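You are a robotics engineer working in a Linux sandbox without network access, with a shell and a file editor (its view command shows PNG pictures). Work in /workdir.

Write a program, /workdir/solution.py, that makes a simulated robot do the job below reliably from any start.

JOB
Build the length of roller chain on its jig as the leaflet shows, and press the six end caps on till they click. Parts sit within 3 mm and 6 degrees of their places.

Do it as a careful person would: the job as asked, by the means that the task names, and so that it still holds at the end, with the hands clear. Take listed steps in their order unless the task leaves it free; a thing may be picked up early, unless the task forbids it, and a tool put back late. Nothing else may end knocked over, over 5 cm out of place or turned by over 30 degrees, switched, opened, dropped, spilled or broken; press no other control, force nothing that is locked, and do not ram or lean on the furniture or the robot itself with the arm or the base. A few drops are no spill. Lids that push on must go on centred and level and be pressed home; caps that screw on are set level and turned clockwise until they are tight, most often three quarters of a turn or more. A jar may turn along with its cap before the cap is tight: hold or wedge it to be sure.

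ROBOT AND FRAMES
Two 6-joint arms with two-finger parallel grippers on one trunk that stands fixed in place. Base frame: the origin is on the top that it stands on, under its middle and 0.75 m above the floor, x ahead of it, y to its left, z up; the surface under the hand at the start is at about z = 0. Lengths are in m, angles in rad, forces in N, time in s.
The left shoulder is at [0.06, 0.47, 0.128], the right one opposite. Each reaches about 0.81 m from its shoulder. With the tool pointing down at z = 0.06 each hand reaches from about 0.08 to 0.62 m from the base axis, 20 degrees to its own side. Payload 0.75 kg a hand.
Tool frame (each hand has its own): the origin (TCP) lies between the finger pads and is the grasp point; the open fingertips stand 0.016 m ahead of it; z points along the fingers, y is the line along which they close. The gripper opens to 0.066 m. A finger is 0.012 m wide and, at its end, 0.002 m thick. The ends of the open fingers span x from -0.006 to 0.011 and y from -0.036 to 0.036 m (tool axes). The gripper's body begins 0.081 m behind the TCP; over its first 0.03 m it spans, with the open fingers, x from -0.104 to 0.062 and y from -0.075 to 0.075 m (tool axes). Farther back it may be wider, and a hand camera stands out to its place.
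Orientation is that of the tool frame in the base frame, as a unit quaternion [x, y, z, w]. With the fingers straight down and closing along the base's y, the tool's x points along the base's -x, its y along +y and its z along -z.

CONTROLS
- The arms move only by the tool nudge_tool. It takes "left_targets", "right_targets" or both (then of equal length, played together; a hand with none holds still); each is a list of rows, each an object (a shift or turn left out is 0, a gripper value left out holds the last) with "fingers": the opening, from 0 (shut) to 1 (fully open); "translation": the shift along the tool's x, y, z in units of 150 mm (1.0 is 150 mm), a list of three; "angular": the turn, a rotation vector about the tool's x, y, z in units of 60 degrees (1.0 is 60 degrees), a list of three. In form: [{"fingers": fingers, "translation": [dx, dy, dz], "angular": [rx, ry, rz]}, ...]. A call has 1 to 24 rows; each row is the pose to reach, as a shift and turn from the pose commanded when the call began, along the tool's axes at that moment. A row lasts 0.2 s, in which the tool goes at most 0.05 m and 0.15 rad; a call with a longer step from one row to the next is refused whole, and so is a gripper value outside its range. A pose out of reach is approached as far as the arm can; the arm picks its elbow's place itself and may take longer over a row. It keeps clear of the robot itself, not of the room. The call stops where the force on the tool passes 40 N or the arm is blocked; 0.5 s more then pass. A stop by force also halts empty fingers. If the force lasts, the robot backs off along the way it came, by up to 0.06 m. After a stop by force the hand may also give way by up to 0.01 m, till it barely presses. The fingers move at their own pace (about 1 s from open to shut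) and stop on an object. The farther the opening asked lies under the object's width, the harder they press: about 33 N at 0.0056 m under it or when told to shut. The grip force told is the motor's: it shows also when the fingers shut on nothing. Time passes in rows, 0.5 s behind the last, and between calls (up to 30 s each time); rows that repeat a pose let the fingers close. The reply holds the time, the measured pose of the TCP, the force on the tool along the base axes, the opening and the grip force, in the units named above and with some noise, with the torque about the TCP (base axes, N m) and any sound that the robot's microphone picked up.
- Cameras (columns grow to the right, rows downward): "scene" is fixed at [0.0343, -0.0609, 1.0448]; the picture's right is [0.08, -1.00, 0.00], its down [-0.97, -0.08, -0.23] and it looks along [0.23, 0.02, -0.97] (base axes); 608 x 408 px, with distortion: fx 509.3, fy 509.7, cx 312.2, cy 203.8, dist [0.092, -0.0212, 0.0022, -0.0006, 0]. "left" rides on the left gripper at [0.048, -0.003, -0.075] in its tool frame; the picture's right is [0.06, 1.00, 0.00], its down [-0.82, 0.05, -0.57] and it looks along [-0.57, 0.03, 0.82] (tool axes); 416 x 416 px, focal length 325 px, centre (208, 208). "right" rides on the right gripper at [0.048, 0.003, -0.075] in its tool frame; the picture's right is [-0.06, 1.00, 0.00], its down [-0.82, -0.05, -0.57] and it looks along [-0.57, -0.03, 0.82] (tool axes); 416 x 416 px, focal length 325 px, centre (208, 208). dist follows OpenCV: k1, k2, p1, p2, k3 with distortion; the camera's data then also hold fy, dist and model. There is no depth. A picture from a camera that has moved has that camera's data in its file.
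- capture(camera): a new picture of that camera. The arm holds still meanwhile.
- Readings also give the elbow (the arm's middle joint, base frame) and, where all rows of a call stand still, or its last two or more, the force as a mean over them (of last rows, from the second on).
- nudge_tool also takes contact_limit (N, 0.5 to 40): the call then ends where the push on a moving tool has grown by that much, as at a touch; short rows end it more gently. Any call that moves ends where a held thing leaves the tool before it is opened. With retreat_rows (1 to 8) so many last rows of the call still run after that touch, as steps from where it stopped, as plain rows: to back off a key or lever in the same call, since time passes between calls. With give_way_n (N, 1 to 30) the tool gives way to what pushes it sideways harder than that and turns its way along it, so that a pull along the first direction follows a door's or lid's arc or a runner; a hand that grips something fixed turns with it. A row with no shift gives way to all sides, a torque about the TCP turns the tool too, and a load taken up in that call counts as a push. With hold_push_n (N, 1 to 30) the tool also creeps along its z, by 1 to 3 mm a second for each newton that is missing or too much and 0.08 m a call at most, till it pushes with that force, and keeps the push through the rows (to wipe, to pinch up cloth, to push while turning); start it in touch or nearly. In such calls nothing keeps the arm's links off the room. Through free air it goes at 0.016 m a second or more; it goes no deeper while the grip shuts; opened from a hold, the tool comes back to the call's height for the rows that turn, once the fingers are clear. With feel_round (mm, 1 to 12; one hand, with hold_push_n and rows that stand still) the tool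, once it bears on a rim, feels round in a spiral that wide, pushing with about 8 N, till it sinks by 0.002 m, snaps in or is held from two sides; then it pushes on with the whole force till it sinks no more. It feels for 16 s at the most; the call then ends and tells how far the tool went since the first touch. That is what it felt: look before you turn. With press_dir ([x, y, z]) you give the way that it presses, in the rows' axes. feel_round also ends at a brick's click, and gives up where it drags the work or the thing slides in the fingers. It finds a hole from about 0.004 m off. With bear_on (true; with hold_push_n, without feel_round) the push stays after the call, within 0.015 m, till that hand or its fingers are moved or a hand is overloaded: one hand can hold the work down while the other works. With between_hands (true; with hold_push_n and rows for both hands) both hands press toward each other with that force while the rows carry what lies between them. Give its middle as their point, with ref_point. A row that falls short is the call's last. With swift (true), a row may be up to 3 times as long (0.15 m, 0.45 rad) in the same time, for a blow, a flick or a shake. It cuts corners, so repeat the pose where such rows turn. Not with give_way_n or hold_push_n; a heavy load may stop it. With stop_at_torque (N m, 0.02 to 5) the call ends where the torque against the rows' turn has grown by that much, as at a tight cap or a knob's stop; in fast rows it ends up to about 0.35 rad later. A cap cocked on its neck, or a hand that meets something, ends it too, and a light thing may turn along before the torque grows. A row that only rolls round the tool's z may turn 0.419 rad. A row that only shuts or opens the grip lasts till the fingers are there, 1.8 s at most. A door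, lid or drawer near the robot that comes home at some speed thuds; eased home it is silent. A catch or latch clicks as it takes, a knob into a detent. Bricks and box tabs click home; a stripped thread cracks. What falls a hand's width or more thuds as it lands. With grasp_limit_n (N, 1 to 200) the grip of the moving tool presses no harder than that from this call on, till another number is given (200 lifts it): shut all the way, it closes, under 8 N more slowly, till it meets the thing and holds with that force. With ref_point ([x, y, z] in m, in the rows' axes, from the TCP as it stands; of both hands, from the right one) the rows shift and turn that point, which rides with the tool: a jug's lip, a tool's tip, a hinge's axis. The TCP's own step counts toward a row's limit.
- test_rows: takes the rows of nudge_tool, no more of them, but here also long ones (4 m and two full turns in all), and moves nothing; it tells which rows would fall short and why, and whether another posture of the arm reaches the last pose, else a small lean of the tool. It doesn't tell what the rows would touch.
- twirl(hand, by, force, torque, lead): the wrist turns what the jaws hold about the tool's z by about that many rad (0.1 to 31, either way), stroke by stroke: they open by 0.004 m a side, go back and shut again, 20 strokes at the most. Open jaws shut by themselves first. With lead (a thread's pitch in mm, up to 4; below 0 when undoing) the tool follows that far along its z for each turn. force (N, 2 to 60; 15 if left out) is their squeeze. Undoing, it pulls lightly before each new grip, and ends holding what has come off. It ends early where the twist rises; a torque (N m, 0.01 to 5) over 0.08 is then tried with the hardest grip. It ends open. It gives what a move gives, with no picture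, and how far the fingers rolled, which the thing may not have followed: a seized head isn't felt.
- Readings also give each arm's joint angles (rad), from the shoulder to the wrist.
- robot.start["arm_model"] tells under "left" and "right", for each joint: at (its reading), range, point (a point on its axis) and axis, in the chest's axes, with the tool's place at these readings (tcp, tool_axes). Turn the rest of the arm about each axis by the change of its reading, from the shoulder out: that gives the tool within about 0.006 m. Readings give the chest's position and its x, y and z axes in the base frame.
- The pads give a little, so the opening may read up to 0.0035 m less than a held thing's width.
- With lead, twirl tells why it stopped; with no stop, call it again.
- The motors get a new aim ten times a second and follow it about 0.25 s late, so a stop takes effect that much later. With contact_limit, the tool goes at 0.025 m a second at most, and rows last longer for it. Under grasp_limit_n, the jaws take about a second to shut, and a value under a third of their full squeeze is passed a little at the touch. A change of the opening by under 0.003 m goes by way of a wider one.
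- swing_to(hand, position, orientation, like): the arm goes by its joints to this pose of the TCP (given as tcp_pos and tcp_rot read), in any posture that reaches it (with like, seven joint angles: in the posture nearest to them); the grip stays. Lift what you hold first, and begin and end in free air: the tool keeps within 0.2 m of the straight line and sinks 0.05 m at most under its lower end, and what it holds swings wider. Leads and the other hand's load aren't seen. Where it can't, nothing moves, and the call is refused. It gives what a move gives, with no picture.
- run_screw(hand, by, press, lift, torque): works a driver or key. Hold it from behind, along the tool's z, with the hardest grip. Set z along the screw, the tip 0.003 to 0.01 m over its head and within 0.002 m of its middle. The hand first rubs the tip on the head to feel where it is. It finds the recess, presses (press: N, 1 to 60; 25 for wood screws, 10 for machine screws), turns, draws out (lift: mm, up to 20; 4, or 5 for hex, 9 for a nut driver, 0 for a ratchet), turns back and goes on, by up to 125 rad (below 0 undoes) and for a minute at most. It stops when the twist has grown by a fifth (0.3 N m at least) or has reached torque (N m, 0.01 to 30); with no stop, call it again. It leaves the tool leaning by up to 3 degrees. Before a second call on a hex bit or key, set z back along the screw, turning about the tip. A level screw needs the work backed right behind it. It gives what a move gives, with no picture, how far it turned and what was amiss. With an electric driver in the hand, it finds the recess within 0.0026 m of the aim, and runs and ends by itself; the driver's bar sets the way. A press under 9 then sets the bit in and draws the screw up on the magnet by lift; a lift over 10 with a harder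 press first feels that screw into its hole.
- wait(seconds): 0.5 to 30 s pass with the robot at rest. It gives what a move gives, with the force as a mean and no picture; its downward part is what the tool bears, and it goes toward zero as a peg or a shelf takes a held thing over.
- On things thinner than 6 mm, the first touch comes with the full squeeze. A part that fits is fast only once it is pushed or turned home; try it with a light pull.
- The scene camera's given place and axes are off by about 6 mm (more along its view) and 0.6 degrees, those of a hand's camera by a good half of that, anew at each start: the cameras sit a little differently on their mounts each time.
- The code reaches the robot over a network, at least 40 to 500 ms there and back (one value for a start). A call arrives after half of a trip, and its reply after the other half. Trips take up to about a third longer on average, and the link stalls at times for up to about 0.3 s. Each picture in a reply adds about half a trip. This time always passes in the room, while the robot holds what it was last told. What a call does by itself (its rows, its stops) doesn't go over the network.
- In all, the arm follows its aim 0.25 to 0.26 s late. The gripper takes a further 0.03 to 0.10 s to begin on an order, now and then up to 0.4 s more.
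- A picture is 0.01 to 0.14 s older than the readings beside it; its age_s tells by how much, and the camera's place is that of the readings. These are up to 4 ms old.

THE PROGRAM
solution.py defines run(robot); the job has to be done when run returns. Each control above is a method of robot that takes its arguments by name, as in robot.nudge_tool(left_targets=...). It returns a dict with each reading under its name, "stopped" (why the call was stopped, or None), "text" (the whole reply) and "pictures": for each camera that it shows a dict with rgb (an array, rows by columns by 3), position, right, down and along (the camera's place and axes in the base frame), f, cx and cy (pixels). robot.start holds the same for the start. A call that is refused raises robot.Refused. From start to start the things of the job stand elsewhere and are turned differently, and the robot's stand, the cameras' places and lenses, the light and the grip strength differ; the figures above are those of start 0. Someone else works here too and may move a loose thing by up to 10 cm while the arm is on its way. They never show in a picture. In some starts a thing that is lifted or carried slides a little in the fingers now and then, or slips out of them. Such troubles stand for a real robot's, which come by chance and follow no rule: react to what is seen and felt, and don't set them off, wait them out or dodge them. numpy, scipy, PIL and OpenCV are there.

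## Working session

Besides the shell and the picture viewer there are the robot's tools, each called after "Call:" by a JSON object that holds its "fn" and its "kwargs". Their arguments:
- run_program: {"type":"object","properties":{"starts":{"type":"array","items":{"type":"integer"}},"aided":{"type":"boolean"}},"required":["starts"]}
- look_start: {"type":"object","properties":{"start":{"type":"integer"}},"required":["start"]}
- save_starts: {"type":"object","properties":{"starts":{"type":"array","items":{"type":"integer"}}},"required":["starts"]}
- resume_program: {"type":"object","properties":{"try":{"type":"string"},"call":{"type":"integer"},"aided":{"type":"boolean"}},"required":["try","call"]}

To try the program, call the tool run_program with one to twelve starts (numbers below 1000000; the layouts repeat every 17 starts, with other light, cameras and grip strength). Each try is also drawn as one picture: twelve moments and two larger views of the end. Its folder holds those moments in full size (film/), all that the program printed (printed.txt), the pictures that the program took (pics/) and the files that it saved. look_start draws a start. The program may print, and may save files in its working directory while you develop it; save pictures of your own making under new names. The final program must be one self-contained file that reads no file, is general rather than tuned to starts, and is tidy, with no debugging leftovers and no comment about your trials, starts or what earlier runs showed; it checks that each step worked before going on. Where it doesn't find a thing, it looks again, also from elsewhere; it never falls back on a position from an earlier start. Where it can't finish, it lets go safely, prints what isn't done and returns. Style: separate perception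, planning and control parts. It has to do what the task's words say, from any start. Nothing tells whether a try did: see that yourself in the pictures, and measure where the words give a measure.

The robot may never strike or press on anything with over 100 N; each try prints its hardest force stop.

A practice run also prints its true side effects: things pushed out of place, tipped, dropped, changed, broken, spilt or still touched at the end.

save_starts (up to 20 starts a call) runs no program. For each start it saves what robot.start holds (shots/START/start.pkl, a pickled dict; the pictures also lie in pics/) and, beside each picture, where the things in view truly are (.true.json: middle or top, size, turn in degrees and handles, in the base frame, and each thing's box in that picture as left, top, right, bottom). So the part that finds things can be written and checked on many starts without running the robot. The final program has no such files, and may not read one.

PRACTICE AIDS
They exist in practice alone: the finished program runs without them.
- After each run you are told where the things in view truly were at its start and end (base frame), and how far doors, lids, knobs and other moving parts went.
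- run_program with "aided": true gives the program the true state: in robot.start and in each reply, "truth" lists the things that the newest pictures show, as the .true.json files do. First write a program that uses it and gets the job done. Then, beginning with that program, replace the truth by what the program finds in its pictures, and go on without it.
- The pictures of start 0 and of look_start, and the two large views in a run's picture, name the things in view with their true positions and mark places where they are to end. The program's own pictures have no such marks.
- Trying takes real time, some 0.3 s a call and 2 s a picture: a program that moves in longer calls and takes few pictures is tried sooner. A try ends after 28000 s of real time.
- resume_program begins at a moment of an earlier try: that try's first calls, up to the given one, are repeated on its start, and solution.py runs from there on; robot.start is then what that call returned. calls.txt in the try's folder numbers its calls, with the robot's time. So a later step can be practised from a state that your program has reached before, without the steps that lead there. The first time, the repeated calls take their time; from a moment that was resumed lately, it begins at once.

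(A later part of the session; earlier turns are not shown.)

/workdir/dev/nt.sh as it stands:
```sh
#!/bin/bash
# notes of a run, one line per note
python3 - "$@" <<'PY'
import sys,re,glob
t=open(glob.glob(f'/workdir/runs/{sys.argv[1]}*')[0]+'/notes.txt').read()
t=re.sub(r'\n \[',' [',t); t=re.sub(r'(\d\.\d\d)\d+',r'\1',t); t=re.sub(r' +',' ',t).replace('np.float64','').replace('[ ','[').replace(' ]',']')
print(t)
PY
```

```bash
cd /workdir/dev; ./nt.sh 018_start115 | cut -c1-150 | head -230 | awk '{printf "%s | ", $0; if (NR%2==0) print ""}'
```

```text
#110 calibrated 20 [(0.86), (0.82)] [263.6 -97.7 0.] -89.57 | #110 found [3, 2, 3, 6, 6] 2 | 
#115 side 0.74 [-0.1 -0.3 -0.4 0.1 0. -0.] | #115 MOVE pin link 1 left 0.0 [401. 314.4 72.4] slot w 37.1 lean 35.00 | 
#119 close 0.84 [-0.2 0.4 -0. 0. -0.1 -0.7] [401.1 313.9 72.4] | #134 take miss [0.4 -0. -0.] open 36.1 | 
#140 in hand 0.73 [-0.7 0.6 0.3 -0.6 -0.2 -0.2] | #156 in hand 0.63 [-0.9 0.6 0.4 -0.6 -0.1 -0.3] | 
#156 enter [0. 0. 0.] height -6.76 [[0.3 -0.1 -7.] [0.1 -0.1 -6.8]] | #157 lower -1.5 [0.3 -0.9 1.9] | 
#164 inspect pin link 1 0.74 [0.4 -0.5 0.4] [-0.1 0.] | #170 side 0.72 [-0.1 0.4 0.3 -0.1 0.4 0.2] | 
#170 MOVE pin link 2 right 0.7 [392.5 95.1 73.5] slot w 37.1 lean 54.99 | #173 close 0.83 [0.3 0.2 0.7 0. -0.2 0.] [392.5 95.3 74.2] | 
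#179 take miss [1. 0.6 -0.9] open 35.9 | #185 in hand 0.77 [-0.6 -0.6 -0.9 0. -0.4 0.1] | 
#197 in hand 0.79 [-1. -0.7 -0.7 -0.2 0.3 0.1] | #197 enter [0. 0. 0.] height -5.54 [[-0.3 0.5 -5.5] [-0.4 0.5 -5.8]] | 
#198 lower -1.5 [0. 0.8 2.8] | #205 inspect pin link 2 0.67 [-0.1 0.4 1.] [-0.1 0.] | 
#209 side 0.69 [0. -0.2 -0.2 -0. 0. 0.] | #209 MOVE pin link 3 right 0.1 [358.8 -155.7 73.7] slot w 37.1 lean 45.00 | 
#212 close 0.77 [0.1 0.6 0.5 0. 0. 0.7] [359. -155.1 74.2] | #218 take miss [-0.1 -0.2 -1.] open 35.9 | 
#223 in hand 0.67 [3.9 -0.1 1.5 -0.2 3.1 0.5] | #239 in hand 0.8 [4.8 -0.6 5. -0.4 0.9 1.3] | 
#239 enter [0. 0. 0.] height 2.33 [[6.1 1.6 2.3] [6.2 1.6 2.3]] | #241 in hand 0.82 [5.2 -0.6 6.2 -0.3 0.1 1.3] | 
#253 in hand 0.79 [5.1 -0.6 6.2 -0.3 0.3 1.4] | #253 enter [0. 0. 0.] height -5.66 [[-0.3 0.6 -5.7] [-0.2 0.6 -6.]] | 
#254 lower -1.5 [0.7 0.9 2.8] | #261 inspect pin link 3 0.73 [0.1 0.3 0.8] [0. 0.1] | 
#266 side 0.83 [-0.1 -0.2 -0.2 -0.1 0. -0.4] | #266 MOVE inner link 1 left 2.0 [392.2 242.9 7.2] slot w 47.4 lean 45.00 | 
#269 close 0.82 [-0.2 -0.1 -0. 0.4 0.1 0.1] [392.4 242.8 7.2] | #282 take miss [1. -1.3 1.1] open 46.0 | 
#288 in hand 0.74 [-0.1 0.5 2.5 0.1 -0. -0.3] | #304 in hand 0.82 [-0.4 0.4 3.2 0.3 -0.6 -0.3] | 
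#304 enter [0. 0. 0.] height -9.63 [[1.6 -0.5 -10.2] [1.6 -0.5 -9.6]] | #305 lower 102.96 [1.7 0.7 -7.9] | 
#306 lower 82.07 [1.5 -0.1 -2.1] | #307 lower 61.18 [1.6 0.4 -2.5] | 
#308 lower 40.28 [1.3 0.5 -2.2] | #309 lower 19.39 [1.3 0. -1.4] | 
#310 lower -1.5 [1.9 -1.2 1.6] | #317 inspect inner link 1 0.37 [0.8 -0.9 -0.3] [0.1 0.1] | 
#322 side 0.76 [0.3 0.4 -0.4 0. 0.2 0.4] | #322 MOVE inner link 2 right 2.6 [329.6 11.9 7.5] slot w 15.7 lean 0.0 | 
#325 close 0.76 [0.9 -0.2 0.4 -0. -0.1 -0.2] [329.9 12.8 8.] | #348 take miss [0.9 0.8 -1.1] open 15.10 | 
#354 in hand 0.77 [0.8 -0.6 -1. -0.2 -0.6 -0.1] | #362 in hand 0.74 [0.9 -0.6 -1.1 -0.1 -0.8 -0.1] | 
#362 enter [0. 0. 0.] height -2.49 [[1. -0.8 -2.5] [1. -0.8 -3.]] | #364 in hand 0.73 [0.9 -0.6 -1. -0.1 -1. -0.1] | 
#369 in hand 0.76 [0.9 -0.6 -1.1 -0. -0.7 -0.1] | #369 enter [0. 0. 0.] height -2.64 [[1. -0.8 -2.6] [1. -0.8 -2.8]] | 
#371 in hand 0.75 [0.9 -0.6 -1. 0.2 -1.3 0.1] | #375 in hand 0.79 [0.9 -0.6 -1. 0.2 -1.1 -0.] | 
#375 enter [1.6 0. 0.] height -3.85 [[1.2 -0.4 -3.9] [1.2 -0.4 -4.1]] | #376 lower 107.16 [-0.2 0.1 0.9] | 
#377 lower 84.68 [0.6 0.8 3.3] | #378 lower 62.19 [0.1 0.2 3.7] | 
#385 inspect inner link 2 0.43 [-0. -0. 0.6] [0.1 -0.] | #390 side 0.82 [0.2 -0.3 -0.3 -0.1 0.1 -0.3] | 
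#390 MOVE outer plate 1 left 1.4 [106.7 255.2 24.6] slot w 15.7 lean 19.99 | #394 close 0.83 [-0.6 0. 0.4 -0. -0. 0.2] [106.8 254.5 25.] | 
#410 take miss [-0.4 -0.8 0.6] open 14.8 | #416 in hand 0.85 [-0.1 0.6 0.8 -0. 0.9 -0.2] | 
#431 in hand 0.73 [-0.1 0.6 0.7 -0.1 1.3 -0.2] | #431 enter [0. 0. 0.] height -3.13 [[0.7 0.8 -3.2] [0.8 0.8 -3.1]] | 
#433 in hand 0.81 [-0.1 0.6 0.6 -0.1 1.6 -0.3] | #437 in hand 0.78 [-0.1 0.6 0.6 -0.1 1.9 -0.3] | 
#437 enter [0. 0. 0.] height -3.89 [[1.3 0.5 -3.9] [1.2 0.6 -4.4]] | #438 lower 92.94 [0.1 -1. -1.2] | 
#439 lower 70.08 [0.9 -0.8 4.4] | #440 lower 47.23 [0.3 -0.6 4.7] | 
#447 inspect outer plate 1 0.55 [0.2 0.1 0.6] [-0.1 0.] | #451 side 0.69 [0.1 -0.2 0.1 0.1 -0.2 0.2] | 
#451 MOVE outer plate 2 left 2.3 [130.3 189.3 25.3] slot w 15.7 lean 29.99 | #454 close 0.88 [-0.8 0. -0.1 -0. 0. -0.1] [130.5 188.6 25.2] | 
#463 take miss [0.2 -0.9 -1.1] open 14.8 | #469 in hand 0.81 [0.6 0.6 -0.6 -0. -0.1 -0.] | 
#476 in hand 0.62 [0.7 0.6 -0.6 -0.1 -0.1 0.] | #476 enter [0. 0. 0.] height -8.21 [[0.8 0.6 -8.2] [0.7 0.6 -8.7]] | 
#477 lower 87.23 [-0.8 -0.6 2.6] | #478 lower 62.97 [-0.9 0.2 0.3] | 
#486 inspect outer plate 2 0.54 [0.1 -0.5 0.4] [0. -0.] | #491 side 0.62 [0.2 0.1 0.5 -0. 0.1 -0.2] | 
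#491 MOVE outer plate 3 right 1.5 [153.6 123.6 26.1] slot w 15.7 lean 19.99 | #495 close 0.84 [-0.3 -0.3 0.2 0. -0.1 0.3] [154. 123.4 26.3] | 
#503 take miss [0.2 1.3 -0.3] open 14.8 | #508 in hand 0.78 [-0.3 -0.6 -0.5 0. 0.3 0.4] | 
#521 in hand 0.75 [-0.3 -0.6 -0.6 0.1 0.2 0.4] | #521 enter [0. 0. 0.] height -6.14 [[0.3 -0.2 -6.1] [0.1 -0.2 -6.7]] | 
#522 lower 94.07 [-1.4 0.3 1.1] | #523 lower 74.58 [-0.8 0.6 1.1] | 
#524 lower 55.10 [-1.2 0.6 0.3] | #531 inspect outer plate 3 0.7 [-0.1 -0.1 1.2] [-0. -0.1] | 
#535 side 0.87 [0.2 -0.1 0.3 -0.1 0. 0.2] | #535 MOVE roller 1 right 0.3 [315.7 -303.4 71.4] slot w 20.5 lean 25.00 | 
#539 close 0.81 [0.4 -0.2 0.8 0. -0.1 0.] [316. -303.6 72.1] | #555 take miss [0.4 0.2 0.2] open 19.5 | 
#560 in hand 0.87 [0.4 -0.5 -0.1 0.6 -0.5 -0.5] | #576 in hand 0.83 [0.5 -0.5 -0.1 0.5 -0.5 -0.4] | 
#576 enter [0. 0. 0.] height -6.88 [[-1. 0.6 -6.9]] | #577 lower 88.18 [-0.2 -0.4 -3.7] | 
#578 lower 65.76 [-0.3 -0.4 -3.2] | #579 lower 43.34 [-0.5 -0.9 1.5] | 
#580 lower 20.92 [0. -0.7 -0.] | #581 lower -1.5 [0.4 0.6 3.3] | 
#588 inspect roller 1 0.8 [-0.4 0.5 0.4] [-0. 0.2] | #592 side 0.89 [0.2 -0. 0.3 -0. -0. -1.6] | 
#592 MOVE roller 2 right 0.1 [373. -321.4 71.3] slot w 20.5 lean 15.00 | #595 close 0.8 [0. -0.1 1. -0.1 -0.1 -0.] [372.9 -321.4 72.2] | 
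#600 take miss [0.2 0. -0.5] open 19.8 | #605 in hand 0.66 [1.3 -0.5 -1.7 -0.4 -0.7 0.2] | 
#614 in hand 0.73 [1.6 -0.5 -2.3 -0.4 -0.9 0.2] | #614 enter [0. 0. 0.] height -6.42 [[-1.1 0.3 -6.4]] | 
#615 lower 88.55 [0. -0.1 -3.2] | #616 lower 66.04 [-0.1 -0.6 -1.2] | 
#617 lower 43.52 [-0.7 -1. -0.1] | #618 lower 21.01 [-0.5 -0.5 0.5] | 
#619 lower -1.5 [0.2 0.8 4.8] | #626 inspect roller 2 0.78 [-0.7 0.7 0.8] [0. 0.] | 
#630 side 0.85 [-0.5 0.1 0.1 -0.3 -0.1 -0.] | #630 MOVE roller 3 right 0.0 [295.8 -365.2 71.1] slot w 20.5 lean 4.99 | 
#633 close 0.8 [0.4 -0.2 0.5 0. 0. -0.] [296.2 -365.4 71.6] | #639 take miss [0.1 -0.2 0.2] open 20.0 | 
#645 in hand 0.66 [1.2 -0.1 -1.2 -0.7 0.4 0.1] | #655 in hand 0.7 [2.4 -0.5 -3. -0.9 -0.3 0.1] | 
#655 enter [0. 0. 0.] height -3.33 [[0.3 0.6 -3.3]] | #657 in hand 0.71 [2.7 -0.5 -3.3 -0.9 -0.4 0.1] | 
#666 in hand 0.68 [2.6 -0.4 -3.3 -0.7 -0.4 0.1] | #666 enter [0. 0. 0.] height -5.69 [[0.7 -0.4 -5.7]] | 
#667 lower 89.14 [0.4 -0.6 -2.5] | #668 lower 66.48 [-0.1 -1.3 -0.2] | 
#669 lower 43.82 [-0.2 -1.2 0.6] | #670 lower 21.16 [-0. -1. 1.2] | 
#671 lower -1.5 [1. 2.1 5.8] | #678 inspect roller 3 0.75 [-0.4 -0.2 1.1] [0.1 0.] | 
#682 side 0.84 [0.1 0.1 0. 0.2 -0. 0.1] | #682 MOVE roller 4 right 0.0 [353.1 -383.4 71.2] slot w 20.5 lean 4.99 | 
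#686 close 0.75 [-0. -0.1 0.5 -0. -0.1 -0.] [353.1 -383.4 71.8] | #692 take miss [-0.8 0.1 -0.2] open 19.5 | 
#698 in hand 0.66 [2.6 -0.5 -2.5 -0.2 0.7 0.] | #705 in hand 0.67 [2.9 -0.4 -3.2 -0.2 0.5 0.] | 
#705 enter [0. 0. 0.] height -2.67 [[0.2 0. -2.7]] | #707 in hand 0.67 [2.9 -0.5 -3.2 -0.2 0.5 0.] | 
#717 in hand 0.73 [3.5 -0.4 -2.7 -0.1 0.1 0.] | #717 enter [0. 0. 0.] height -5.98 [[-0.1 -0.3 -6.]] | 
#718 lower 88.91 [0.8 -0.3 0.5] | #719 lower 66.30 [1. 0.1 -0.1] | 
#720 lower 43.70 [0.8 0.2 3.5] | #721 lower 21.10 [0.7 0.7 5.4] | 
#722 lower -1.5 [1.1 0.9 6.3] | #729 inspect roller 4 0.75 [0.2 0.6 1.] [0.1 -0.] | 
#733 side 0.86 [-0.3 0.6 0.1 -0. -0.1 1.8] | #733 MOVE roller 5 right 0.0 [276.1 -427. 71.3] slot w 20.5 lean 4.99 | 
#736 close 0.78 [0.2 -0.1 0.6 0. 0. -0.] [276.3 -427.1 71.9] | #740 take miss [0.2 0.2 0.4] open 19.5 | 
#745 in hand 0.8 [2.1 -0.5 9.1 -0.5 -0.9 -0.1] | #761 in hand 0.82 [1.7 -0.5 9.9 -0.5 -0.7 -0.1] | 
#761 enter [0. 0. 0.] height -5.43 [[0.3 -0.1 -5.4]] | #762 lower 89.35 [-0.7 -0.2 -0.4] | 
#763 lower 66.64 [-0.4 0.3 -0.1] | #764 lower 43.92 [-0.7 0.1 0.6] | 
#765 lower 21.21 [-0.7 0.2 2.4] | #766 lower -1.5 [-0.1 1. 4.3] | 
#773 inspect roller 5 0.84 [-0.3 -0.5 1.4] [-0. 0.] | #777 side 0.88 [-0. 0.6 0.3 0. -0.1 -0.4] | 
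#777 MOVE roller 6 right 0.0 [333.5 -445.2 71.3] slot w 20.5 lean 4.99 | #781 close 0.81 [0.1 0.1 0.9 -0. -0.1 0.] [333.5 -445.1 72.2] | 
#791 take miss [-0.1 0.5 -0.3] open 20.0 | #796 in hand 0.78 [0.2 -0.6 -1. 0.1 -1.3 -0.] | 
#801 in hand 0.78 [0.2 -0.6 -1. 0.1 -1.4 -0.] | #801 enter [0. 0. 0.] height -6.00 [[0.3 -0. -6.]] | 
#802 lower 88.89 [-1.6 0.6 -0.6] | #803 lower 66.29 [-0.5 0.3 0.7] | 
#804 lower 43.69 [-0.4 1.4 0.5] | #805 lower 21.09 [-0.3 0.6 0.7] | 
#806 lower -1.5 [0.1 1.7 3.8] | #813 inspect roller 6 0.83 [0.1 0.3 1.7] [0. -0.1] | 
#817 side 0.86 [-0.3 -0.3 -0. -0. 0. 0.] | #817 MOVE end cap 1 right 0.0 [218.1 -272.6 24.3] slot w 15.8 lean 10.00 | 
#821 close 0.86 [0.5 0.2 0.5 -0. -0.1 0.] [218.7 -272.4 24.8] | #828 take miss [0.2 -0. -0.6] open 14.8 | 
#833 in hand 0.79 [1.3 -0.6 -1.8 -0.3 0.3 0.1] | #838 in hand 0.82 [1.5 -0.6 -2.2 -0.5 0.4 0.2] | 
#838 enter [0. 0. 0.] height -4.70 [[-0.5 1.3 -4.7]] | #839 press 2.0 [-0.3 1.1 3.8] | 
#840 heard snap | #840 press 5.0 [0.7 1.7 2.8] | 
#847 inspect end cap 1 0.82 [-0. 0.5 1.8] [0.1 0.1] | #851 side 0.88 [0. 0.2 0. 0.1 0. 0.3] | 
#851 MOVE end cap 2 right 0.0 [263.3 -286.5 24.2] slot w 15.8 lean 0.0 | #855 close 0.86 [0.2 -0.3 0.2 0. -0. -0.] [263.5 -286.8 24.4] | 
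#866 take miss [0.3 0.4 0.8] open 14.6 | #871 in hand 0.73 [0.9 -0.6 -0.3 -0.2 -0.1 -0.] | 
#878 in hand 0.75 [1. -0.6 -0.7 -0.3 -0. 0.] | #878 enter [0. 0. 0.] height -1.44 [[1.7 -0.8 -1.4]] | 
#880 in hand 0.71 [1. -0.6 -0.6 -0.2 -0.1 -0.] | #887 in hand 0.74 [1.1 -0.6 -0.7 -0.3 -0.1 0.] | 
#887 enter [0. 0. 0.] height -3.35 [[0.9 -0.1 -3.4]] | #889 in hand 0.74 [1. -0.6 -0.7 -0.4 -0.2 -0.] | 
#893 in hand 0.75 [1. -0.6 -0.7 -0.4 -0.2 -0.] | #893 enter [1.6 0. 0.] height -1.58 [[0.2 -0.4 -1.6]] | 
#895 in hand 0.73 [1. -0.6 -0.5 -0.3 -0.1 -0.] | #902 in hand 0.72 [1.1 -0.6 -0.8 -0.4 -0.1 -0.] | 
#902 enter [0.8 1.4 0.] height -3.36 [[0.5 -1.8 -3.4]] | #904 in hand 0.73 [1. -0.6 -0.7 -0.4 -0.1 -0.] | 
#909 in hand 0.74 [1.1 -0.6 -0.8 -0.4 -0.2 -0.] | #909 enter [-0.8 1.4 0.] height -4.17 [[1.4 -0.3 -4.2]] | 
#910 press 2.0 [-0.3 0.4 4.1] | #911 heard snap | 
#911 press 5.0 [0.5 0.7 3.] | #918 inspect end cap 2 0.84 [0. 0.4 2.] [-0.1 -0.1] | 
#922 side 0.87 [0.5 -0. 0.9 -0. 0. -0.] | #922 MOVE end cap 3 right 0.0 [199.3 -334.6 24.9] slot w 15.8 lean 0.0 | 
#925 close 0.87 [-0.2 0.8 -0.1 -0. -0.1 0.] [199. -333.8 24.8] | #934 take miss [0.8 0.1 0.1] open 14.8 | 
#940 in hand 0.73 [-0.1 -0.6 -0.3 0.2 -0.9 0.] | #944 in hand 0.75 [0.1 -0.6 -0.6 0.4 -1. 0.] | 
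#944 enter [0. 0. 0.] height -4.80 [[0.2 -0.4 -4.8]] | #945 press 2.0 [-0.3 0.8 3.9] | 
#946 heard snap | #946 press 5.0 [0. 1. 3.] | 
#953 inspect end cap 3 0.85 [0.3 0.2 1.9] [-0.1 -0.1] | #957 side 0.88 [-0.7 -0.1 0.5 0. -0. 0.] | 
#957 MOVE end cap 4 right 0.0 [243. -348.8 24.6] slot w 15.8 lean 0.0 | #960 close 0.89 [0.6 0.9 0.1 -0.1 0. -0.] [243.7 -347.8 24.7] | 
```

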